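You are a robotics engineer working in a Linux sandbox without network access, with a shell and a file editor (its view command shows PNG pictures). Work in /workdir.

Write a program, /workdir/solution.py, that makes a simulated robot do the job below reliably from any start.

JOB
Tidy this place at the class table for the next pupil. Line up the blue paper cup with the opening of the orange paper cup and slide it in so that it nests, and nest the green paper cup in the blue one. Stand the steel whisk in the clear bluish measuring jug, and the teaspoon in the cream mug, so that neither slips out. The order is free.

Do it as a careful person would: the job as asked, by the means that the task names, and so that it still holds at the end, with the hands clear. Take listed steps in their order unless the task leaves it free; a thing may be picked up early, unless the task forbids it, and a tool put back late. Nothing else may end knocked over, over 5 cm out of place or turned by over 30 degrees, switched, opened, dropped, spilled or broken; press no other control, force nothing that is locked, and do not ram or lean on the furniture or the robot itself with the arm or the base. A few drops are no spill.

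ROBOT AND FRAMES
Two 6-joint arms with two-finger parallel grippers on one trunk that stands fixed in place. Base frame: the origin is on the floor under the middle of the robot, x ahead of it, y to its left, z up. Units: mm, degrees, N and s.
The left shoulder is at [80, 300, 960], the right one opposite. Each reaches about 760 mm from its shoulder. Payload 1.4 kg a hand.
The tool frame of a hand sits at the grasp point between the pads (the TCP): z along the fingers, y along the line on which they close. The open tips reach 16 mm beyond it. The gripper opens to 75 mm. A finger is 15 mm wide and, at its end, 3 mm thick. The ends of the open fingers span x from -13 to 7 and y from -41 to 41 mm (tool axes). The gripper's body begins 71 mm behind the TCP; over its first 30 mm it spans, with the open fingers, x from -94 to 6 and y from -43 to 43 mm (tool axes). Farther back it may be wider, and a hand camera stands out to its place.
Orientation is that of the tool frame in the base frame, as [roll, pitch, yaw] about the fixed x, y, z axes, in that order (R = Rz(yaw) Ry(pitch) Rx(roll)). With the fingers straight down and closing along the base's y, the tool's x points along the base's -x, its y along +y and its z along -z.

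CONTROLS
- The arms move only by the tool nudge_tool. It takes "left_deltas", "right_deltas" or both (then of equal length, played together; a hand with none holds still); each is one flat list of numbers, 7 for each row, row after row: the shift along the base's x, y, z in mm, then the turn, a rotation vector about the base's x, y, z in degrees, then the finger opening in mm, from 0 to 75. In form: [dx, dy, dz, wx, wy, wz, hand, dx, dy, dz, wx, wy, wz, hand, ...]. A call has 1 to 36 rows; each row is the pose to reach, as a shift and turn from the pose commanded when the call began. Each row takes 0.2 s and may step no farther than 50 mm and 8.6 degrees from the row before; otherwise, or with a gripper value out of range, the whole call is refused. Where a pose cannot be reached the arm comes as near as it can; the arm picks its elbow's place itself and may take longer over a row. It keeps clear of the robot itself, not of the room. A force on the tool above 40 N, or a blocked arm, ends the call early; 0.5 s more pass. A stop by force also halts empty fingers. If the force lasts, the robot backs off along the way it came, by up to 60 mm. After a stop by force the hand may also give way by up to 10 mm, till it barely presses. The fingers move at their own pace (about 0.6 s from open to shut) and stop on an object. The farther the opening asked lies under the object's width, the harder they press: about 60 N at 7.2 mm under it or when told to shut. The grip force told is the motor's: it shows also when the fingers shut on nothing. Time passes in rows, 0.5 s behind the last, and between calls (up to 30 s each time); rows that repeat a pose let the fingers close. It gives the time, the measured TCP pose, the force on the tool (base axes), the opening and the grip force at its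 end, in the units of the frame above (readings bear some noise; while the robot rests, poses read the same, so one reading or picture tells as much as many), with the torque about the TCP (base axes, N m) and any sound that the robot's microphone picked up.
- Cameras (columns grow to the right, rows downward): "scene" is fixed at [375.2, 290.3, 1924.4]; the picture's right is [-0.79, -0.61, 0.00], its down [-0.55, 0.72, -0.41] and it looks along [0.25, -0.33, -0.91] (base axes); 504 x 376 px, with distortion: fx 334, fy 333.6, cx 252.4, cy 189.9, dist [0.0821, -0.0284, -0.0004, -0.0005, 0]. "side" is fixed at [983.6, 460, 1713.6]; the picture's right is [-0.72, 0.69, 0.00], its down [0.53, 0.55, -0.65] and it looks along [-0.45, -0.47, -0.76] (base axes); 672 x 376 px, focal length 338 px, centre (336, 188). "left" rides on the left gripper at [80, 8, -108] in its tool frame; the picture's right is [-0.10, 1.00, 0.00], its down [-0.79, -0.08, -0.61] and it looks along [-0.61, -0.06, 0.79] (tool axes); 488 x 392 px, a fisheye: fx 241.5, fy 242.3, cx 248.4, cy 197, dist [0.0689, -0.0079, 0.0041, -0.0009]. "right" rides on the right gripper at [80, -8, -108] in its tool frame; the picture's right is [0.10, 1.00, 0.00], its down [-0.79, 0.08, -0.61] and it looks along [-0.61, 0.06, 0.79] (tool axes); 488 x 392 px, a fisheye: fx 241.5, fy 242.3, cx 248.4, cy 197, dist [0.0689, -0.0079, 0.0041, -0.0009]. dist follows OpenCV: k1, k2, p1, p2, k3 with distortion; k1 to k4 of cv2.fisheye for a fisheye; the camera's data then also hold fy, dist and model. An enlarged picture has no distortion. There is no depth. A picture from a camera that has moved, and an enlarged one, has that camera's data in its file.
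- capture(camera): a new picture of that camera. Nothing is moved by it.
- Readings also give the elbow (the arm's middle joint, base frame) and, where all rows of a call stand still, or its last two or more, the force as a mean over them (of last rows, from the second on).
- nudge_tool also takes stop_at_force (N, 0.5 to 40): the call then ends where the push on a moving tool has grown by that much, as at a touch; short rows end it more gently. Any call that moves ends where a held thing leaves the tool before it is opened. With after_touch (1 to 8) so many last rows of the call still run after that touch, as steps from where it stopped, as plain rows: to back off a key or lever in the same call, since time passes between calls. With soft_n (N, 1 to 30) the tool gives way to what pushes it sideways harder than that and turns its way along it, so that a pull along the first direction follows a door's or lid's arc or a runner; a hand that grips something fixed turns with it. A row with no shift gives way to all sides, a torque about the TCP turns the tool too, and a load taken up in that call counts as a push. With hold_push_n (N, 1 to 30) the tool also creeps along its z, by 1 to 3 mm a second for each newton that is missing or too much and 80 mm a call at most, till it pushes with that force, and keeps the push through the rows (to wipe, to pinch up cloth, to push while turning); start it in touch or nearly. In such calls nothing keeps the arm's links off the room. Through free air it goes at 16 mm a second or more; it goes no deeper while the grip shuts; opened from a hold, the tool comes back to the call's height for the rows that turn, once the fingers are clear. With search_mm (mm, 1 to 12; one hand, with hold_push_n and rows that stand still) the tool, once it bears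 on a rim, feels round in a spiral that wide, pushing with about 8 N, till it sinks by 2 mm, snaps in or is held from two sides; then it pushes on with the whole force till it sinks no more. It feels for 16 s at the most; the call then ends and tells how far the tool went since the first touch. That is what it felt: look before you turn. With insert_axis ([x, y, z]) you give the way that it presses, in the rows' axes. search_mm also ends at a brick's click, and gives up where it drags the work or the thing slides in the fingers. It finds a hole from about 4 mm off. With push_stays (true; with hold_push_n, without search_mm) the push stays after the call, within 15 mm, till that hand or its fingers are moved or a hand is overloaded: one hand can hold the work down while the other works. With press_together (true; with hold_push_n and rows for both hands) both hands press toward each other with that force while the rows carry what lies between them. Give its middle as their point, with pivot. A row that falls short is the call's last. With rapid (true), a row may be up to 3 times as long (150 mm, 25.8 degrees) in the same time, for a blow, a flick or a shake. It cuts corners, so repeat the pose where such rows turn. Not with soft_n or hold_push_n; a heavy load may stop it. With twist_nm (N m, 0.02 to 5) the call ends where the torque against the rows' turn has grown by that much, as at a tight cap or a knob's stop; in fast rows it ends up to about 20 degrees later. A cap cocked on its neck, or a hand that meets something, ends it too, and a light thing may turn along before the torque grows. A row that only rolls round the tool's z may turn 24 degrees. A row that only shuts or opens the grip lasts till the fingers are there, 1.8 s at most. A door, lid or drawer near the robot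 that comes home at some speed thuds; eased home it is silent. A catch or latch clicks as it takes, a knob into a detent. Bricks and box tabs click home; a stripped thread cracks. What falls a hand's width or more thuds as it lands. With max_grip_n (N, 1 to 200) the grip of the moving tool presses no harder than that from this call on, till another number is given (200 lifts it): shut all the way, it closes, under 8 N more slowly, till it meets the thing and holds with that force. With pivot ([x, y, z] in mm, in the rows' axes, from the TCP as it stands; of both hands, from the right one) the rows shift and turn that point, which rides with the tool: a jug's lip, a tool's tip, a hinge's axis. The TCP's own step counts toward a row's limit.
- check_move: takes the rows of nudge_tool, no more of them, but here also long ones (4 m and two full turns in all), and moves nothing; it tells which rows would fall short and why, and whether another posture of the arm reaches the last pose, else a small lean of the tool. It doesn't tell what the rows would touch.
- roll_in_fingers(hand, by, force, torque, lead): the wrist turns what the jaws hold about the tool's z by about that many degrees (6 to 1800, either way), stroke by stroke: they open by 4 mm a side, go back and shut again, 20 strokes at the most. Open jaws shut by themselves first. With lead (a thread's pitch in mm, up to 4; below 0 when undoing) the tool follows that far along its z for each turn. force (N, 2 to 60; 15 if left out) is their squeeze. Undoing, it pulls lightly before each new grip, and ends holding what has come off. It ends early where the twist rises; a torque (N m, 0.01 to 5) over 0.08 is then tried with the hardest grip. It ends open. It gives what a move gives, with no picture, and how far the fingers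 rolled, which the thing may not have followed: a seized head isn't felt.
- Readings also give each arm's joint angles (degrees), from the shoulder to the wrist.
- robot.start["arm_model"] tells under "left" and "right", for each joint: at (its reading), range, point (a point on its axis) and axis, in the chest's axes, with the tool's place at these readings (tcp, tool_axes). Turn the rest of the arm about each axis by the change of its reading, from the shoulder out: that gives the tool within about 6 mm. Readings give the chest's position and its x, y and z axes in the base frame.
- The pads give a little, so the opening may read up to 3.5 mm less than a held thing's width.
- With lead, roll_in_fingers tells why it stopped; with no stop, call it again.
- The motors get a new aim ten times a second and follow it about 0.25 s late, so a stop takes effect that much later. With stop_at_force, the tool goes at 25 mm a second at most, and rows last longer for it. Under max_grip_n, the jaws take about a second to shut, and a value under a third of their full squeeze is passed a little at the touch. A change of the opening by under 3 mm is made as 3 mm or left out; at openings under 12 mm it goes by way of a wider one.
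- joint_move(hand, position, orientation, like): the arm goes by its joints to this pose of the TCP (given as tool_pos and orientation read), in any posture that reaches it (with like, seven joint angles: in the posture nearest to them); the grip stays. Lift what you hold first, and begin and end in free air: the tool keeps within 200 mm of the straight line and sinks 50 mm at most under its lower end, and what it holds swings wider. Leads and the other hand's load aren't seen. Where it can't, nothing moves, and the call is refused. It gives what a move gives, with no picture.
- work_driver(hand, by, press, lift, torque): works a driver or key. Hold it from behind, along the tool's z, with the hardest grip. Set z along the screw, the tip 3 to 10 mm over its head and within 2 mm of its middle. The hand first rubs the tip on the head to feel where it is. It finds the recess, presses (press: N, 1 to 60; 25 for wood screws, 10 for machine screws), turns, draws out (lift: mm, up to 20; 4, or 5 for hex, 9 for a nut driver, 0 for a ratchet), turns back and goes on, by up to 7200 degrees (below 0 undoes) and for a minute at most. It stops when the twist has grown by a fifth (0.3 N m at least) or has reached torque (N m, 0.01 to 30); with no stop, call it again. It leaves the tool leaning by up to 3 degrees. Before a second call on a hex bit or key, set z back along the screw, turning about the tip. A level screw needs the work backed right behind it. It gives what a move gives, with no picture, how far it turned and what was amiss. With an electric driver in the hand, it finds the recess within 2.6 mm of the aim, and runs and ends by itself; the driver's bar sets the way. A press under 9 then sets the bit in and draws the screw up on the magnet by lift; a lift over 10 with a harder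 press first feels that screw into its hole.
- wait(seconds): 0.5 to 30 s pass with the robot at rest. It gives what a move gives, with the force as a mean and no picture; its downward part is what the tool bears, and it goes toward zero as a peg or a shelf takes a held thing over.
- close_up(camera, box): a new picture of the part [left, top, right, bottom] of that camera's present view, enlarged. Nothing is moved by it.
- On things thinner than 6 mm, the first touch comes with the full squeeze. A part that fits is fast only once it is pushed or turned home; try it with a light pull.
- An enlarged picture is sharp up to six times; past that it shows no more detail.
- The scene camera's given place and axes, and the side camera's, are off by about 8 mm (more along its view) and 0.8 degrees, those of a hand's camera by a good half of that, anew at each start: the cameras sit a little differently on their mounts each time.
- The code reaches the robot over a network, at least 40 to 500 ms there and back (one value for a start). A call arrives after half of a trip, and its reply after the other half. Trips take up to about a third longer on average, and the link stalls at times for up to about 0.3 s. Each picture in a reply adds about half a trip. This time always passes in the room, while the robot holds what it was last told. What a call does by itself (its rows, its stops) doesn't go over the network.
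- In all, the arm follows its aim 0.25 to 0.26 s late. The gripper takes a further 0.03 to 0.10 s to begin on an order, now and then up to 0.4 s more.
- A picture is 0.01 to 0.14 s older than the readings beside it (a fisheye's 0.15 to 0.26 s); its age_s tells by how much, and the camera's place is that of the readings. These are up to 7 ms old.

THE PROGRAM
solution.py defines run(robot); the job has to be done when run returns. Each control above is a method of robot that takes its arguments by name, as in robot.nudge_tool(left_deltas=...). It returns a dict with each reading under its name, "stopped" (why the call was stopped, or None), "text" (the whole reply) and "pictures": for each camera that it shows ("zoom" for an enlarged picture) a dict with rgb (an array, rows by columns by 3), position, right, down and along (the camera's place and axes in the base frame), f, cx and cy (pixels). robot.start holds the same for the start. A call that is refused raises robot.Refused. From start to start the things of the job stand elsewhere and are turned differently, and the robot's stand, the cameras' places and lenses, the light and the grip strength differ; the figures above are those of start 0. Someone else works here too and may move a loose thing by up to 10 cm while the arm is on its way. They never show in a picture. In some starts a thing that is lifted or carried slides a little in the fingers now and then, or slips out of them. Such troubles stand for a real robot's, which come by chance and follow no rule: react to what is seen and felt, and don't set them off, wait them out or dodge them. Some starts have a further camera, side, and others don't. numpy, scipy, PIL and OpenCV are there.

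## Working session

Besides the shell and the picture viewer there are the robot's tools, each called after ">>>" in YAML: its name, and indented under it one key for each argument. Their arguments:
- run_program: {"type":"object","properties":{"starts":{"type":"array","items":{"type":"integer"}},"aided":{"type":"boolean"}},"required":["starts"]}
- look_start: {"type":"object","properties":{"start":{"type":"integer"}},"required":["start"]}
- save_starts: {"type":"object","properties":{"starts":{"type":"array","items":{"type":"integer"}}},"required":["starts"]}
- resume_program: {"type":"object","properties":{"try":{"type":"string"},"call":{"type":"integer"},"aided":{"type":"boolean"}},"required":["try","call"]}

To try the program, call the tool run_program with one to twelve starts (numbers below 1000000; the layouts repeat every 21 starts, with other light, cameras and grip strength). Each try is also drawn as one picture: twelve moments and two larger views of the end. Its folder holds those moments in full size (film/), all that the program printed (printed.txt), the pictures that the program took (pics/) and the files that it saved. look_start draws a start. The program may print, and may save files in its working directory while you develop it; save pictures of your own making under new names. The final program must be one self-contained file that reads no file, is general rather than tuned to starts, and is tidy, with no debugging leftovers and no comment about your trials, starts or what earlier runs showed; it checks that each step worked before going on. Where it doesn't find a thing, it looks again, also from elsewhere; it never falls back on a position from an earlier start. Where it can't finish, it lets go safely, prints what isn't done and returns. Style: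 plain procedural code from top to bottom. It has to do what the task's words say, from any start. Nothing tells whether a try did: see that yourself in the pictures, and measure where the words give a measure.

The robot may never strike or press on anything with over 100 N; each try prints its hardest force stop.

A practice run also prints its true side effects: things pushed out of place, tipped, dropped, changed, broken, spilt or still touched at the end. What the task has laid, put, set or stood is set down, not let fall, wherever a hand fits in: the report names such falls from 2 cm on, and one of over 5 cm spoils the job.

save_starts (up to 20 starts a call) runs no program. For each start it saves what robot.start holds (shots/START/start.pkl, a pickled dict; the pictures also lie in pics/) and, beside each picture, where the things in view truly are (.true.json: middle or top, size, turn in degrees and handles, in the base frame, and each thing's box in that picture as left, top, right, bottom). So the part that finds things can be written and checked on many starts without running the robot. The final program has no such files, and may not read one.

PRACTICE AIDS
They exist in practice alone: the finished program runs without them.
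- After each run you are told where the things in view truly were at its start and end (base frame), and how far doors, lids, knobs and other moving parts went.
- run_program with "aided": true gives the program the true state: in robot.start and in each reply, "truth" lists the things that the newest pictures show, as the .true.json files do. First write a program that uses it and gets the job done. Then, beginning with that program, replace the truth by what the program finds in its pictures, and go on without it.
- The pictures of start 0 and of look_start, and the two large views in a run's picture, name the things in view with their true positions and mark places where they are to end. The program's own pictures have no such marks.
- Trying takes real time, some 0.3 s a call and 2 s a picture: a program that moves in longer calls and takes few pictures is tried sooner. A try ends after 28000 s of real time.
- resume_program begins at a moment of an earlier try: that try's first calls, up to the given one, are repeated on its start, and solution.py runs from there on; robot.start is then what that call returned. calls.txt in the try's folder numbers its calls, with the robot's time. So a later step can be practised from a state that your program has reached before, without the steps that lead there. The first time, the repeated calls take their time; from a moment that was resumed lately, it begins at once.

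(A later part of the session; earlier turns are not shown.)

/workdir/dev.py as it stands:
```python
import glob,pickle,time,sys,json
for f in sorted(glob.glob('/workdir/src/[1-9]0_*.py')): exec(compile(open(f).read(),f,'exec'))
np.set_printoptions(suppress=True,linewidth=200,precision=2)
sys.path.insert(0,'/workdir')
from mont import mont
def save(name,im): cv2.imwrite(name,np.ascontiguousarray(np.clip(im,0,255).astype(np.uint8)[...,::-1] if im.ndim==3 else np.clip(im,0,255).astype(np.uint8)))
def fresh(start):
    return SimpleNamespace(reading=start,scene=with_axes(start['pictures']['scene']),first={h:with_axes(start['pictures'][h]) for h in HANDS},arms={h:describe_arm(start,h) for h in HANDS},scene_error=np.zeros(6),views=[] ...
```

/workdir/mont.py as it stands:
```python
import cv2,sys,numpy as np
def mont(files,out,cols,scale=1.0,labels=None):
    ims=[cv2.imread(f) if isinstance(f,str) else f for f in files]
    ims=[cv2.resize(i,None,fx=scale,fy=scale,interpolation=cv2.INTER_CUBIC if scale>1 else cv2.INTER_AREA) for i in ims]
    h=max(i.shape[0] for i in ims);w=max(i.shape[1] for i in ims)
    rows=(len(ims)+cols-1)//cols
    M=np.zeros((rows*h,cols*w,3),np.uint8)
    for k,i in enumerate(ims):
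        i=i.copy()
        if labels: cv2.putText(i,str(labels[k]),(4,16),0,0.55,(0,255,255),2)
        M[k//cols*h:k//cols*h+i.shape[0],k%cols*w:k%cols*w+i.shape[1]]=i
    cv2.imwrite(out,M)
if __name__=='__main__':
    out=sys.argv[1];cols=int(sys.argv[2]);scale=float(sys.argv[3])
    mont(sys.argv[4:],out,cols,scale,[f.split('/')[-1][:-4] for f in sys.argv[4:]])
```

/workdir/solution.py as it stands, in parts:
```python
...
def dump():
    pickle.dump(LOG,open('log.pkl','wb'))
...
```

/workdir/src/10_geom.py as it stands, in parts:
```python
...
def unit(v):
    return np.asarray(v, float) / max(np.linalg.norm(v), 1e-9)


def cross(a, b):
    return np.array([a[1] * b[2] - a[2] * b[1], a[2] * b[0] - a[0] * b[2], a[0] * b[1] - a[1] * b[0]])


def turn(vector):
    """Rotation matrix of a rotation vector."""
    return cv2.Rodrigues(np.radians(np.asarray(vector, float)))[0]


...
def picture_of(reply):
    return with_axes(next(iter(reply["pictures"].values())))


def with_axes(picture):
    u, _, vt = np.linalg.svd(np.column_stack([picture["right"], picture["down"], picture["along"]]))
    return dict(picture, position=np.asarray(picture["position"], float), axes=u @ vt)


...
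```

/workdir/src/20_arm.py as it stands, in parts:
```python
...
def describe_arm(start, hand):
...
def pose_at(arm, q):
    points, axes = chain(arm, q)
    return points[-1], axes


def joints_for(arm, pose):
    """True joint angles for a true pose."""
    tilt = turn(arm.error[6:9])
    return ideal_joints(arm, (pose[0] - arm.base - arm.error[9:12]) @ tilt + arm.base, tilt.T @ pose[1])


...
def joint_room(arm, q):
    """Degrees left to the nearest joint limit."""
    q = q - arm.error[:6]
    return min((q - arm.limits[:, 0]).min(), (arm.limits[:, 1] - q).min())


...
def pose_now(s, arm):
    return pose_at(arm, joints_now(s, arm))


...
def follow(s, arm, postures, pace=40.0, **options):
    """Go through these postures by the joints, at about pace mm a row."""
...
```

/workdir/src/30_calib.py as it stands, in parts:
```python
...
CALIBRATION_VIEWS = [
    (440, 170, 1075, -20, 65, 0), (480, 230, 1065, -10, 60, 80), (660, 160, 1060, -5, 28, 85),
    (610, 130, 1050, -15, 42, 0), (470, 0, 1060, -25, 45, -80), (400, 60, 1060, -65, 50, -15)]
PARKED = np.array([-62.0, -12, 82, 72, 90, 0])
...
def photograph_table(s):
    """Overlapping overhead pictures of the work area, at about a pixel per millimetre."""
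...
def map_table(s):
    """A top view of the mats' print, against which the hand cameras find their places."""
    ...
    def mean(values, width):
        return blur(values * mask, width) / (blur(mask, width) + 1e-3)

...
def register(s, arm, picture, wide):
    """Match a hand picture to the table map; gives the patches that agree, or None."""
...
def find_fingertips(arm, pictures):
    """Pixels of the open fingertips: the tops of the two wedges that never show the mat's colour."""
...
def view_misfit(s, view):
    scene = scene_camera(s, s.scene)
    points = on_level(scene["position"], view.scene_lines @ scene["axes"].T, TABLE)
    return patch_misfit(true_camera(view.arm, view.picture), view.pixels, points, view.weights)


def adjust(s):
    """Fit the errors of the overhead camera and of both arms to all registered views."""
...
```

```bash
cd /workdir; sed -i 's/L\[1:6\]/L[1:5]/' t.py; export OMP_NUM_THREADS=1 OPENBLAS_NUM_THREADS=1; python3 t.py 005_start2 > /tmp/a.txt 2>&1 & python3 t.py 005_start7 > /tmp/b.txt 2>&1; wait; paste /tmp/a.txt /tmp/b.txt
```

```text
left 58 11.34 -> 0.12 3.4s 0.1s	left 78 4.89 -> 0.15 3.4s 0.1s
left 92 1.26 -> 0.14 0.6s 0.1s	left 111 1.52 -> 0.16 0.6s 0.1s
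left 73 0.32 -> 0.18 0.6s 0.1s	left 92 0.94 -> 0.24 0.6s 0.1s
left 90 2.68 -> 0.17 0.6s 0.2s	left 72 5.61 -> 0.23 0.6s 0.2s
left 108 0.91 -> 0.36 0.5s 0.2s	left 118 1.14 -> 0.47 0.6s 0.3s
left 64 0.26 -> 0.18 0.5s 0.2s	left 88 0.48 -> 0.29 0.5s 0.2s
left 93 0.26 -> 0.21 0.5s 0.3s	left 62 0.53 -> 0.36 0.6s 0.3s
left 89 1.22 -> 0.35 0.6s 0.3s	left 120 1.24 -> 0.42 0.6s 0.4s
left 99 0.64 -> 0.35 0.5s 0.4s	left 100 0.38 -> 0.29 0.5s 0.4s
left 101 0.26 -> 0.20 0.5s 0.4s	left 95 0.61 -> 0.35 0.5s 0.4s
left 78 0.56 -> 0.36 0.5s 0.5s	left 72 1.25 -> 0.64 0.5s 0.5s
left 84 0.79 -> 0.37 0.5s 0.5s	left 75 0.55 -> 0.36 0.5s 0.5s
left 81 0.27 -> 0.22 0.5s 0.5s	left 57 0.36 -> 0.27 0.6s 0.5s
left 81 0.33 -> 0.28 0.6s 0.6s	left 105 0.37 -> 0.28 0.6s 0.6s
right 86 7.48 -> 0.10 3.4s 0.7s	right 101 16.72 -> 0.13 3.4s 0.7s
right 139 2.30 -> 0.12 0.5s 0.6s	right 112 1.46 -> 0.16 0.5s 0.6s
right 112 1.09 -> 0.21 0.5s 0.8s	right 104 1.29 -> 0.26 0.5s 0.8s
right 83 1.50 -> 0.14 0.5s 0.6s	right 83 0.90 -> 0.27 0.5s 0.7s
right 97 0.61 -> 0.23 0.5s 0.7s	right 105 1.78 -> 0.32 0.5s 0.9s
right 170 2.32 -> 0.24 0.5s 0.8s	right 134 4.08 -> 0.28 0.5s 1.0s
right 81 1.31 -> 0.43 0.5s 0.8s	right 89 0.65 -> 0.23 0.5s 1.0s
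right 133 0.93 -> 0.56 0.5s 0.9s	right 125 1.03 -> 0.63 0.5s 0.8s
right 67 0.37 -> 0.25 0.5s 0.9s	right 71 1.10 -> 0.36 0.5s 0.9s
right 135 1.03 -> 0.64 0.5s 0.9s	right 119 1.33 -> 0.77 0.5s 0.9s
right 130 0.86 -> 0.57 0.5s 1.0s	right 91 0.72 -> 0.59 0.5s 1.0s
right 126 0.29 -> 0.23 0.5s 1.1s	right 86 0.72 -> 0.40 0.5s 1.1s
right 86 0.27 -> 0.23 0.5s 1.1s	right 81 0.25 -> 0.20 0.5s 1.1s
right 88 0.79 -> 0.52 0.5s 1.2s	right 127 0.76 -> 0.52 0.5s 1.1s
[ 0.1   0.07  0.14  0.2  -3.76 -8.88]	[ 0.13  0.62 -0.37  0.32  8.56 -3.12]
[-0.22  0.23 -0.68 -2.67  0.01  1.33  0.28 -0.92  0.11 -3.58  2.43 -2.16 -0.76 -0.42 -0.    4.89 -3.39 -5.9 ]	[ -0.12   0.09   0.21  -1.95  -0.43  -1.63   0.28  -1.03   0.06 -19.64  -3.88   0.65   0.15  -0.18  -0.04   3.02   6.75   0.04]
[[189.  174.5]	[[174.5 177.5]
 [322.  156.5]]	 [303.  166.5]]
[[  4.62 -40.45  16.  ]	[[  5.63 -39.04  16.  ]
 [  9.1   44.71  16.  ]]	 [  5.84  40.75  16.  ]]
[-0.14  0.65 -0.38 -1.78 -0.25 -0.6   0.03 -1.15 -0.07  0.36  2.98  1.76  0.03 -0.01  0.01  9.61 -2.82  6.59]	[ 0.29  0.6  -1.23  7.66 -0.18  0.51  0.52 -0.52  0.15 14.58 -8.45 -6.59  0.22  0.15  0.09 -0.56 -2.58  3.36]
None	None
```

```bash
cd /workdir; cat >> src/30_calib.py <<'E'


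def parked(arm):
    return PARKED + arm.error[:6]


def raise_hands(s):
    """Lift both hands straight up from the table, then swing them aside."""
    for arm in s.arms.values():
        position, axes = pose_now(s, arm)
        raised = [joints_for(arm, (position + UP * lift, axes)) for lift in np.arange(20, 201, 20)]
        follow(s, arm, [np.clip(q, arm.limits[:, 0] + 2, arm.limits[:, 1] - 4) for q in raised])
        follow(s, arm, [parked(arm)])


def calibrate(s, arm):
    """Look at the mats from several postures and fit the arm's errors; tells whether it worked."""
    pictures = []
    for x, y, z, azimuth, pitch, roll in CALIBRATION_VIEWS:
        q = joints_for(arm, (np.array([x, y * arm.side, z]), aim(azimuth * arm.side, pitch, roll * arm.side)))
        q = np.clip(q, arm.limits[:, 0] + 3, arm.limits[:, 1] - 10)
        follow(s, arm, [q])
        pictures.append(hand_picture(s, arm))
        known = sum(view.arm is arm for view in s.views)
        view = register(s, arm, pictures[-1], wide=known < 1) or register(s, arm, pictures[-1], wide=True)
        if view:
            s.views.append(view)
            adjust(s)
    arm.tips = find_fingertips(arm, pictures)
    adjust(s)
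    follow(s, arm, [parked(arm)])
    return sum(view.arm is arm for view in s.views) >= 3


def hand_picture(s, arm):
    s.reading = s.robot.wait(seconds=0.5)
    return picture_of(s.robot.capture(camera=arm.hand))


def begin(robot):
    start = robot.start
    return SimpleNamespace(
        robot=robot, reading=start, scene=with_axes(start["pictures"]["scene"]), scene_error=np.zeros(6),
        first={hand: with_axes(start["pictures"][hand]) for hand in HANDS},
        arms={hand: describe_arm(start, hand) for hand in HANDS}, views=[], things={})
E
cat > src/devwrap.py <<'E'


# ---- development wrapper
import pickle as _pk, time as _time, traceback as _tb
np.set_printoptions(suppress=True, linewidth=200, precision=1)
CALLS = []
def _wrap(robot):
    w = SimpleNamespace(start=robot.start, Refused=robot.Refused)
    CALLS.append(('start', {}, robot.start))
    def make(name):
        def f(**kw):
            r = getattr(robot, name)(**kw); CALLS.append((name, kw, r)); return r
        return f
    for name in ('nudge_tool', 'capture', 'close_up', 'wait', 'check_move', 'joint_move'):
        setattr(w, name, make(name))
    return w
def keep(s, name='state.pkl'):
    r = s.robot; s.robot = None; _pk.dump(s, open(name, 'wb')); s.robot = r
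    print('kept', name, 'after call', len(CALLS) - 1)
def restore(robot, name):
    s = _pk.load(open(name, 'rb')); s.robot = robot
    s.reading = robot.wait(seconds=0.5)
    return s
_run = run
def run(robot):
    try:
        _run(_wrap(robot))
    except Exception:
        _tb.print_exc()
    finally:
        _pk.dump(CALLS, open('calls.pkl', 'wb'))
E
cat > src/exp3.py <<'E'
def run(robot):
    s=begin(robot)
    raise_hands(s)
    s.tiles=photograph_table(s); map_table(s)
    for arm in s.arms.values():
        ok=calibrate(s,arm); map_table(s)
        print(arm.hand,ok,arm.error,arm.tips)
    print([(len(v.pixels),round(float(np.sqrt((view_misfit(s,v)**2).sum(1).mean())),2)) for v in s.views],len(s.tiles),s.scene_error)
    s.truth=robot.start.get('truth')
    keep(s)
E
cat > mk.sh <<'E'
#!/bin/bash
# mk.sh expfile : dev build
cd /workdir; cat src/[1-8]0_*.py $1 src/devwrap.py > solution.py
E
chmod +x mk.sh; ./mk.sh src/exp3.py
cat > t.py <<'E'
exec(open('dev.py').read())
st=pickle.load(open('shots/0/start.pkl','rb')); s=fresh(st); a=s.arms['left']
prev=PARKED; print(pose_at(a,PARKED)[0])
for x,y,z,az,p,r in CALIBRATION_VIEWS+[None] if 0 else CALIBRATION_VIEWS:
    q=joints_for(a,(np.array([x,y,z]),aim(az,p,r)))
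    lows=[]
    for f in np.linspace(0,1,20):
        P,R=pose_at(a,prev+(q-prev)*f); lows.append(min((P+R@v)[2]-m for v,m in (([0,40,16],0),([0,-40,16],0),([80,8,-108],20),([-94,43,-71],0),([-94,-43,-71],0))))
    print(q,joint_room(a,q),min(lows)); prev=q
for n in range(20):
    st=pickle.load(open(f'shots/{n}/start.pkl','rb')); s=fresh(st)
    for arm in s.arms.values():
        p,R=pose_now(s,arm); q=np.clip(joints_for(arm,(p+UP*200,R)),arm.limits[:,0]+2,arm.limits[:,1]-4)
        if abs(p[0]-397)>20: print(n,arm.hand,p,pose_at(arm,q)[0],q)
E
python3 t.py
```

```text
[ 195.06  554.39 1142.23]
[18.78 19.88 59.81 75.31 89.49 -1.1 ] 12.689532515901888 1060.4990754074136
[ 16.42  10.73  79.88  59.55  93.2  -74.44] 28.454545426098917 1031.4474384792045
[ 20.73  33.61  70.81  14.5  103.85 -77.47] 40.53222255788327 1017.3049465674685
[17.59 39.31 46.21 46.52 91.93  1.74] 24.435439471647467 1012.473460912354
[33.13 14.64 84.6  36.06 95.74 85.77] 32.2309921180743 1020.8317218882145
[ 27.74  11.76  78.82  55.69  67.1  -15.23] 32.311233839352084 1017.9647259828454
0 right [ 305.24 -300.02  882.59] [ 373.42 -300.33 1079.67] [-0.26  8.47 71.58 84.   89.5  -0.47]
2 left [373.67 407.47 887.53] [ 502.82  445.91 1099.41] [-16.58  37.75  27.18  84.    90.27 -16.97]
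3 left [494.19 301.11 880.8 ] [ 552.7   301.34 1000.24] [-0.22 51.99 23.77 84.   89.7  -0.23]
5 right [ 304.06 -302.27  882.51] [ 373.41 -302.6  1079.35] [-0.27  8.44 71.63 84.   90.3  -0.36]
8 left [495.01 296.44 882.29] [ 552.44  296.14 1000.97] [ 0.3  51.92 23.77 84.   89.51 -0.31]
9 left [495.77 299.22 879.98] [552.59 299.25 999.38] [-0.03 52.11 23.77 84.   89.6  -0.34]
12 left [304.94 302.57 883.3 ] [ 373.82  302.93 1080.45] [-0.3   8.45 71.43 84.   90.39 -0.29]
12 right [ 301.5  -299.82  882.73] [ 373.1  -300.09 1078.94] [-0.21  8.47 71.74 84.   89.51 -0.33]
15 left [275.51 577.68 883.53] [ 360.77  668.11 1100.28] [-46.69  37.6   28.5   84.    90.69 -46.47]
15 right [ 303.77 -301.97  882.71] [ 373.54 -302.15 1079.48] [-0.15  8.42 71.64 84.   90.4  -0.14]
18 left [300.34 297.73 887.13] [ 377.81  297.24 1083.7 ] [ 0.36  8.83 70.2  84.   89.61 -0.25]
19 left [493.9  303.57 879.9 ] [552.81 303.92 999.15] [-0.34 52.16 23.77 84.   90.3  -0.33]
```

```bash
cd /workdir; python3 - <<'E'
s=open('src/30_calib.py').read()
a=s.index("def raise_hands"); b=s.index("def calibrate")
s=s[:a]+'''def raise_hands(s):
    """Lift both hands straight up, tipping them no more than their reach needs, and swing them aside."""
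    for arm in s.arms.values():
        position, axes = pose_now(s, arm)
        sideways, path = unit(cross(position - arm.base, UP)), []
        for lift in range(20, 201, 20):
            tipped = [joints_for(arm, (position + UP * lift, turn(sideways * tip) @ axes)) for tip in range(60)]
            path += [q for q in tipped if joint_room(arm, q) > 4][:1]
        follow(s, arm, path + [parked(arm)])


'''+s[b:]
s=s.replace('''    (440, 170, 1075, -20, 65, 0), (480, 230, 1065, -10, 60, 80), (660, 160, 1060, -5, 28, 85),
    (610, 130, 1050, -15, 42, 0), (470, 0, 1060, -25, 45, -80), (400, 60, 1060, -65, 50, -15)]''','''    (440, 170, 1080, -20, 65, 0), (480, 230, 1075, -10, 60, 80), (660, 160, 1075, -5, 28, 85),
    (610, 130, 1070, -15, 42, 0), (470, 0, 1075, -25, 45, -80), (400, 60, 1075, -65, 50, -15)]''')
open('src/30_calib.py','w').write(s)
E
./mk.sh src/exp3.py
```

```text
(no output)
```

>>> run_program:
  starts: [0,3,6,8,10,15,19,5]
  aided: true

```text
start 0: the program ran to its end; ended at 91 s after 49 calls; force stops 0; side effects: none; picture: runs/006_start0/film.png
truly, at the start (base frame, mm): paper cup middle [519.0, 199.0, 902.0], turned -97.0 degrees; paper cup middle [650.0, 98.0, 902.0], turned 20.0 degrees; paper cup middle [732.0, 290.0, 902.0], turned -148.0 degrees; whisk middle [435.0, -214.0, 877.0], turned 48.0 degrees; measuring jug middle [692.0, -283.0, 924.0], turned 127.0 degrees; teaspoon middle [417.0, 49.0, 857.0], turned -71.0 degrees; mug middle [738.0, -74.0, 899.0], turned 31.0 degrees; lidded tub middle [660.0, 540.0, 884.0], turned -164.0 degrees; lidded tub lid middle [660.0, 540.0, 916.0], turned -164.0 degrees; baking mat middle [650.0, 553.0, 851.0], its own corners [[400.0, 898.0, 851.0], [400.0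, 208.0, 851.0], [900.0, 208.0, 851.0], [900.0, 898.0, 851.0]], 100% lying open; baking mat middle [655.0, -155.0, 851.0], its own corners [[405.0, 185.0, 851.0], [405.0, -495.0, 851.0], [905.0, -495.0, 851.0], [905.0, 185.0, 851.0]], 100% lying open; sealed glove box middle [470.0, -330.0, 512.0], turned -85.0 degrees
truly, at the end (base frame, mm): paper cup middle [519.0, 199.0, 902.0], turned -97.0 degrees; paper cup middle [650.0, 98.0, 902.0], turned 20.0 degrees; paper cup middle [732.0, 290.0, 902.0], turned -148.0 degrees; whisk middle [435.0, -214.0, 877.0], turned 48.0 degrees; measuring jug middle [692.0, -283.0, 924.0], turned 127.0 degrees; teaspoon middle [417.0, 49.0, 857.0], turned -71.0 degrees; mug middle [738.0, -74.0, 899.0], turned 31.0 degrees
left True [-0.5 -0.5 -0.7 -0.4 -2.7 -1.   0.5 -0.3  0.2  3.9 -4.  -6.  -0.3 -0.6 -0.6  6.9  2.7 -7. ] [[181.  177.5]
 [301.8 168.5]]
right True [ -0.4  -0.3  -1.6   2.8  -2.7   5.3  -0.8  -0.3  -0.2   9.8  -5.1 -11.4   0.1  -0.5  -0.3  -2.4  -2.1   2.4] [[185.5 164.5]
 [317.1 175.5]]
[(115, 0.44), (98, 0.77), (108, 0.66), (81, 0.68), (136, 0.43), (63, 0.34), (141, 0.29), (119, 0.46), (106, 0.52), (50, 0.65), (125, 0.35), (90, 0.31)] 9 [  0.4   0.3  -0.1  -0.6   1.3 -12.9]
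kept state.pkl after call 49

start 3: the program ran to its end; ended at 84 s after 48 calls; force stops 0; side effects: none; picture: runs/006_start3/film.png
truly, at the start (base frame, mm): paper cup middle [398.0, 211.0, 902.0], turned -50.0 degrees; paper cup middle [641.0, 99.0, 902.0], turned -110.0 degrees; paper cup middle [776.0, 288.0, 902.0], turned -167.0 degrees; whisk middle [483.0, -260.0, 877.0], turned 75.0 degrees; measuring jug middle [696.0, -294.0, 924.0], turned 102.0 degrees; teaspoon middle [432.0, 59.0, 858.0], turned 137.0 degrees; mug middle [612.0, -29.0, 899.0], turned -16.0 degrees; lidded tub middle [660.0, 540.0, 884.0], turned -164.0 degrees; lidded tub lid middle [660.0, 540.0, 916.0], turned -164.0 degrees; baking mat middle [650.0, 553.0, 851.0], its own corners [[400.0, 898.0, 851.0], [400.0, 208.0, 851.0], [900.0, 208.0, 851.0], [900.0, 898.0, 851.0]], 100% lying open; baking mat middle [655.0, -155.0, 851.0], its own corners [[405.0, 185.0, 851.0], [405.0, -495.0, 851.0], [905.0, -495.0, 851.0], [905.0, 185.0, 851.0]], 100% lying open
truly, at the end (base frame, mm): paper cup middle [398.0, 211.0, 902.0], turned -50.0 degrees; paper cup middle [641.0, 99.0, 902.0], turned -110.0 degrees; paper cup middle [776.0, 288.0, 902.0], turned -167.0 degrees; whisk middle [483.0, -260.0, 877.0], turned 75.0 degrees; measuring jug middle [696.0, -294.0, 924.0], turned 102.0 degrees; teaspoon middle [432.0, 59.0, 858.0], turned 137.0 degrees; mug middle [612.0, -29.0, 899.0], turned -16.0 degrees
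left True [ 0.1 -0.3 -1.1 -1.1 -1.5  1.4  0.6 -0.3 -0.   5.5  3.  -4.2 -0.1 -0.2 -0.4 -3.9 -3.9 -2.9] [[187.  166.5]
 [315.8 156.5]]
right True [-0.3 -0.2 -1.9 -1.1  0.6  0.5 -0.9 -0.1 -0.2 -7.3  2.  -6.2 -0.5  0.  -0.  -5.8 -1.1  5.3] [[180.5 163.5]
 [316.  173.5]]
[(134, 0.55), (93, 0.82), (111, 0.62), (66, 0.75), (123, 0.32), (81, 0.36), (137, 0.28), (144, 0.5), (131, 0.42), (65, 0.57), (124, 0.41), (90, 0.29)] 8 [-0.2  0.8  0.2  0.5 -4.2  2.4]
kept state.pkl after call 48

start 6: the program ran to its end; ended at 86 s after 49 calls; force stops 0; side effects: none; picture: runs/006_start6/film.png
truly, at the start (base frame, mm): paper cup middle [549.0, 149.0, 902.0], turned -180.0 degrees; paper cup middle [652.0, 50.0, 902.0], turned 175.0 degrees; paper cup middle [700.0, 200.0, 902.0], turned 180.0 degrees; whisk middle [550.0, -220.0, 877.0], turned -89.0 degrees; measuring jug middle [705.0, -251.0, 924.0], turned -179.0 degrees; teaspoon middle [551.0, -31.0, 858.0], turned -180.0 degrees; mug middle [702.0, -80.0, 899.0], turned 180.0 degrees; baking mat middle [705.0, -205.0, 851.0], its own corners [[455.0, 135.0, 851.0], [455.0, -545.0, 851.0], [955.0, -545.0, 851.0], [955.0, 135.0, 851.0]], 100% lying open; baking mat middle [700.0, 503.0, 851.0], its own corners [[450.0, 848.0, 851.0], [450.0, 158.0, 851.0], [950.0, 158.0, 851.0], [950.0, 848.0, 851.0]], 100% lying open; lidded tub middle [710.0, 490.0, 884.0], turned -164.0 degrees; lidded tub lid middle [710.0, 490.0, 916.0], turned -164.0 degrees; sealed glove box middle [520.0, -380.0, 512.0], turned -85.0 degrees
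truly, at the end (base frame, mm): paper cup middle [549.0, 149.0, 902.0], turned -180.0 degrees; paper cup middle [652.0, 50.0, 902.0], turned 175.0 degrees; paper cup middle [700.0, 200.0, 902.0], turned 180.0 degrees; whisk middle [550.0, -220.0, 877.0], turned -89.0 degrees; measuring jug middle [705.0, -251.0, 924.0], turned -179.0 degrees; teaspoon middle [551.0, -31.0, 858.0], turned -180.0 degrees; mug middle [702.0, -80.0, 899.0], turned 180.0 degrees
left True [  0.2  -0.3  -1.6   2.4  -0.3  -0.1   0.7  -0.4  -0.1  12.5   1.  -11.1   0.5  -0.3   0.4  -3.8   2.5   3.5] [[180.5 176.5]
 [313.  164.5]]
right True [ 0.  -0.4 -1.2 -0.5  1.2  3.4 -0.6 -0.2  0.   0.1 -0.2 -7.8 -0.3 -0.5  0.3 -4.9  0.2  4.8] [[182.5 162.5]
 [316.8 172.5]]
[(106, 0.38), (66, 0.65), (48, 0.73), (63, 0.51), (106, 0.39), (43, 0.33), (110, 0.38), (101, 0.61), (99, 0.45), (42, 0.49), (91, 0.36), (74, 0.3)] 9 [-0.6 -0.1  0.1 -0.9 -0.9  0.7]
kept state.pkl after call 49

start 8: the program ran to its end; ended at 105 s after 48 calls; force stops 0; side effects: none; picture: runs/006_start8/film.png
truly, at the start (base frame, mm): paper cup middle [442.0, 292.0, 901.0], turned 178.0 degrees; paper cup middle [684.0, 149.0, 902.0], turned 0.0 degrees; paper cup middle [648.0, 346.0, 902.0], turned 77.0 degrees; whisk middle [468.0, -193.0, 877.0], turned -98.0 degrees; measuring jug middle [788.0, -177.0, 924.0], turned 51.0 degrees; teaspoon middle [506.0, 43.0, 858.0], turned 137.0 degrees; mug middle [741.0, 23.0, 899.0], turned 156.0 degrees; lidded tub middle [710.0, 590.0, 884.0], turned -164.0 degrees; lidded tub lid middle [710.0, 590.0, 916.0], turned -164.0 degrees; baking mat middle [705.0, -105.0, 851.0], its own corners [[455.0, 235.0, 851.0], [455.0, -445.0, 851.0], [955.0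, -445.0, 851.0], [955.0, 235.0, 851.0]], 100% lying open; baking mat middle [700.0, 603.0, 851.0], its own corners [[450.0, 948.0, 851.0], [450.0, 258.0, 851.0], [950.0, 258.0, 851.0], [950.0, 948.0, 851.0]], 100% lying open; sealed glove box middle [520.0, -280.0, 512.0], turned -85.0 degrees
truly, at the end (base frame, mm): paper cup middle [442.0, 292.0, 901.0], turned 178.0 degrees; paper cup middle [684.0, 149.0, 902.0], turned 0.0 degrees; paper cup middle [648.0, 346.0, 902.0], turned 77.0 degrees; whisk middle [468.0, -193.0, 877.0], turned -98.0 degrees; measuring jug middle [788.0, -177.0, 924.0], turned 51.0 degrees; teaspoon middle [506.0, 43.0, 858.0], turned 137.0 degrees; mug middle [741.0, 23.0, 899.0], turned 156.0 degrees
left True [ -0.4  -0.1  -1.8   0.1  -1.    6.6   0.5  -1.1   0.2   4.    0.3 -11.1   0.5  -0.    0.    1.7  -2.3  -2.9] [[191.5 177.5]
 [318.5 167.5]]
right True [-0.7 -0.4 -0.9  2.9 -3.   0.7 -0.8 -0.4 -0.4 12.5 -1.7 -6.1  0.6 -0.1 -0.   4.6 -1.4 -4.3] [[190.7 168.5]
 [315.  179.5]]
[(58, 0.78), (115, 0.43), (95, 0.55), (124, 0.44), (67, 0.24), (109, 0.63), (117, 0.66), (154, 0.46), (86, 0.58), (104, 0.42), (97, 0.21)] 8 [ -0.1  -0.3   0.   -0.7  -0.4 -19. ]
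kept state.pkl after call 48

start 10: the program ran to its end; ended at 83 s after 46 calls; force stops 0; side effects: none; picture: runs/006_start10/film.png
truly, at the start (base frame, mm): paper cup middle [449.0, 149.0, 902.0], turned -180.0 degrees; paper cup middle [552.0, 50.0, 902.0], turned 175.0 degrees; paper cup middle [600.0, 200.0, 902.0], turned 180.0 degrees; whisk middle [450.0, -220.0, 877.0], turned -89.0 degrees; measuring jug middle [605.0, -251.0, 924.0], turned -179.0 degrees; teaspoon middle [451.0, -31.0, 858.0], turned -180.0 degrees; mug middle [602.0, -80.0, 899.0], turned 180.0 degrees; baking mat middle [605.0, -205.0, 851.0], its own corners [[355.0, 135.0, 851.0], [355.0, -545.0, 851.0], [855.0, -545.0, 851.0], [855.0, 135.0, 851.0]], 100% lying open; lidded tub middle [610.0, 490.0, 884.0], turned -164.0 degrees; lidded tub lid middle [610.0, 490.0, 916.0], turned -164.0 degrees; baking mat middle [600.0, 503.0, 851.0], its own corners [[350.0, 848.0, 851.0], [350.0, 158.0, 851.0], [850.0, 158.0, 851.0], [850.0, 848.0, 851.0]], 100% lying open
truly, at the end (base frame, mm): paper cup middle [449.0, 149.0, 902.0], turned -180.0 degrees; paper cup middle [552.0, 50.0, 902.0], turned 175.0 degrees; paper cup middle [600.0, 200.0, 902.0], turned 180.0 degrees; whisk middle [450.0, -220.0, 877.0], turned -89.0 degrees; measuring jug middle [605.0, -251.0, 924.0], turned -179.0 degrees; teaspoon middle [451.0, -31.0, 858.0], turned -180.0 degrees; mug middle [602.0, -80.0, 899.0], turned 180.0 degrees
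left True [-0.3 -0.4 -1.2 -0.4 -1.6 -0.4  0.7 -0.3  0.2 -6.7  1.4 -5.4 -0.5 -0.6 -0.2 -0.4  1.4  1.5] [[178.  175.5]
 [307.8 164.5]]
right True [-0.2 -0.1 -1.7  1.7 -0.3 -1.4 -0.6 -0.4 -0.1 -3.   2.1 -9.9 -0.5 -0.4  0.1 -2.  -4.6 -0.2] [[189.2 163.5]
 [318.4 172.5]]
[(109, 0.41), (87, 0.63), (47, 1.16), (46, 0.79), (121, 0.4), (54, 0.39), (129, 0.31), (114, 0.48), (64, 0.58), (46, 0.36), (140, 0.26), (81, 0.28)] 6 [ -0.3   0.5  -0.    0.7  -2.7 -11. ]
kept state.pkl after call 46

start 15: the program ran to its end; ended at 86 s after 52 calls; force stops 0; side effects: none; picture: runs/006_start15/film.png
truly, at the start (base frame, mm): paper cup middle [526.0, 360.0, 902.0], turned -179.0 degrees; paper cup middle [731.0, 148.0, 902.0], turned -115.0 degrees; paper cup middle [746.0, 345.0, 902.0], turned -16.0 degrees; whisk middle [422.0, -195.0, 877.0], turned -116.0 degrees; measuring jug middle [714.0, -148.0, 924.0], turned -176.0 degrees; teaspoon middle [455.0, 111.0, 858.0], turned -176.0 degrees; mug middle [693.0, -20.0, 899.0], turned 10.0 degrees; baking mat middle [650.0, 603.0, 851.0], its own corners [[400.0, 948.0, 851.0], [400.0, 258.0, 851.0], [900.0, 258.0, 851.0], [900.0, 948.0, 851.0]], 100% lying open; lidded tub middle [660.0, 590.0, 884.0], turned -164.0 degrees; lidded tub lid middle [660.0, 590.0, 916.0], turned -164.0 degrees; baking mat middle [655.0, -105.0, 851.0], its own corners [[405.0, 235.0, 851.0], [405.0, -445.0, 851.0], [905.0, -445.0, 851.0], [905.0, 235.0, 851.0]], 100% lying open; sealed glove box middle [470.0, -280.0, 512.0], turned -85.0 degrees
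truly, at the end (base frame, mm): paper cup middle [526.0, 360.0, 902.0], turned -179.0 degrees; paper cup middle [731.0, 148.0, 902.0], turned -115.0 degrees; paper cup middle [746.0, 345.0, 902.0], turned -16.0 degrees; whisk middle [422.0, -195.0, 877.0], turned -116.0 degrees; measuring jug middle [714.0, -148.0, 924.0], turned -176.0 degrees; teaspoon middle [455.0, 111.0, 858.0], turned -176.0 degrees; mug middle [693.0, -20.0, 899.0], turned 10.0 degrees
left True [ 0.3 -0.2 -0.7  0.   1.5 -1.5  0.4 -1.  -0.1  0.2  3.3 -8.3 -0.   0.2  0.6 -0.2  2.9 -4.5] [[182.  176.5]
 [308.7 164.5]]
right True [ 0.1 -0.4 -0.8 -1.6  0.3 -0.1 -0.3 -0.8  0.1 -9.8  6.2 -8.6  0.1 -0.5 -0.4  3.5  1.5 -1.3] [[184.  168.5]
 [310.  179.5]]
[(118, 0.66), (124, 0.69), (160, 0.48), (82, 0.79), (141, 0.46), (85, 0.39), (136, 0.49), (126, 0.56), (98, 0.63), (83, 0.61), (151, 0.37), (100, 0.3)] 12 [  0.2   0.5   0.2   0.8  -5.2 -18.8]
kept state.pkl after call 52

start 19: the program ran to its end; ended at 88 s after 48 calls; force stops 0; side effects: none; picture: runs/006_start19/film.png
truly, at the start (base frame, mm): paper cup middle [394.0, 266.0, 901.0], turned 96.0 degrees; paper cup middle [520.0, 101.0, 902.0], turned 102.0 degrees; paper cup middle [764.0, 251.0, 902.0], turned -77.0 degrees; whisk middle [479.0, -259.0, 877.0], turned -92.0 degrees; measuring jug middle [712.0, -282.0, 924.0], turned -122.0 degrees; teaspoon middle [557.0, -66.0, 858.0], turned -89.0 degrees; mug middle [776.0, -25.0, 899.0], turned -42.0 degrees; lidded tub middle [660.0, 540.0, 884.0], turned -164.0 degrees; lidded tub lid middle [660.0, 540.0, 916.0], turned -164.0 degrees; baking mat middle [650.0, 553.0, 851.0], its own corners [[400.0, 898.0, 851.0], [400.0, 208.0, 851.0], [900.0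, 208.0, 851.0], [900.0, 898.0, 851.0]], 100% lying open; baking mat middle [655.0, -155.0, 851.0], its own corners [[405.0, 185.0, 851.0], [405.0, -495.0, 851.0], [905.0, -494.0, 851.0], [905.0, 185.0, 851.0]], 100% lying open
truly, at the end (base frame, mm): paper cup middle [394.0, 266.0, 901.0], turned 96.0 degrees; paper cup middle [520.0, 101.0, 902.0], turned 102.0 degrees; paper cup middle [764.0, 251.0, 902.0], turned -77.0 degrees; whisk middle [479.0, -259.0, 877.0], turned -92.0 degrees; measuring jug middle [712.0, -282.0, 924.0], turned -122.0 degrees; teaspoon middle [557.0, -66.0, 858.0], turned -89.0 degrees; mug middle [776.0, -25.0, 899.0], turned -42.0 degrees
left True [-0.2  0.  -1.5  0.5 -0.9 -0.7  0.5 -0.7  0.1  4.  -6.8 -9.2 -0.1 -0.1  0.8  4.   2.8 -4.9] [[185.5 179.5]
 [309.  168.5]]
right True [-0.1 -0.5 -0.8  1.3 -1.  -1.  -0.5 -0.4 -0.1  2.5 -2.5 -7.   0.2 -0.4 -0.   7.6 -0.4 -4.5] [[189.2 171.5]
 [311.9 181.5]]
[(140, 0.64), (89, 0.82), (97, 0.77), (98, 0.83), (150, 0.36), (74, 0.36), (153, 0.53), (156, 0.63), (136, 0.57), (85, 0.59), (140, 0.33), (107, 0.23)] 8 [ 0.7  0.3 -0.1  0.   2.3 12.1]
kept state.pkl after call 48

start 5: the program ran to its end; ended at 90 s after 46 calls; force stops 0; side effects: none; picture: runs/006_start5/film.png
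truly, at the start (base frame, mm): paper cup middle [446.0, -2.0, 902.0], turned 2.0 degrees; paper cup middle [568.0, 43.0, 902.0], turned 47.0 degrees; paper cup middle [609.0, 193.0, 902.0], turned 167.0 degrees; whisk middle [361.0, -291.0, 877.0], turned -71.0 degrees; measuring jug middle [730.0, -321.0, 924.0], turned 51.0 degrees; teaspoon middle [362.0, -102.0, 858.0], turned 174.0 degrees; mug middle [737.0, -127.0, 899.0], turned -141.0 degrees; lidded tub middle [610.0, 440.0, 884.0], turned -164.0 degrees; lidded tub lid middle [610.0, 440.0, 916.0], turned -164.0 degrees; baking mat middle [600.0, 453.0, 851.0], its own corners [[350.0, 798.0, 851.0], [350.0, 108.0, 851.0], [850.0, 108.0, 851.0], [850.0, 798.0, 851.0]], 100% lying open; baking mat middle [605.0, -255.0, 851.0], its own corners [[355.0, 85.0, 851.0], [355.0, -595.0, 851.0], [855.0, -595.0, 851.0], [855.0, 85.0, 851.0]], 100% lying open; sealed glove box middle [420.0, -430.0, 512.0], turned -85.0 degrees
truly, at the end (base frame, mm): paper cup middle [446.0, -2.0, 902.0], turned 2.0 degrees; paper cup middle [568.0, 43.0, 902.0], turned 47.0 degrees; paper cup middle [609.0, 193.0, 902.0], turned 167.0 degrees; whisk middle [361.0, -291.0, 877.0], turned -71.0 degrees; measuring jug middle [730.0, -321.0, 924.0], turned 51.0 degrees; teaspoon middle [362.0, -102.0, 858.0], turned 174.0 degrees; mug middle [737.0, -127.0, 899.0], turned -141.0 degrees
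left True [-0.2  0.3 -2.7  3.1 -1.7 -2.8  0.6  0.2  0.1 -8.   1.6 -8.4 -0.1  0.3 -0.1 -2.8  0.2  1.4] [[182.  177.5]
 [313.5 166.5]]
right True [ -0.4  -0.7  -0.6  -0.   -2.3   1.3  -0.3  -0.1  -0.2 -15.    0.8  -6.6   0.2  -0.5   0.1   3.1   1.   -5.6] [[186.  164.5]
 [309.9 174.5]]
[(109, 0.44), (142, 0.55), (79, 0.77), (46, 1.03), (96, 0.46), (64, 0.52), (161, 0.44), (189, 0.47), (106, 0.45), (41, 0.7), (150, 0.29), (81, 0.41)] 6 [ 0.5 -0.3  0.2  1.6 -3.7 -7.1]
kept state.pkl after call 46
```

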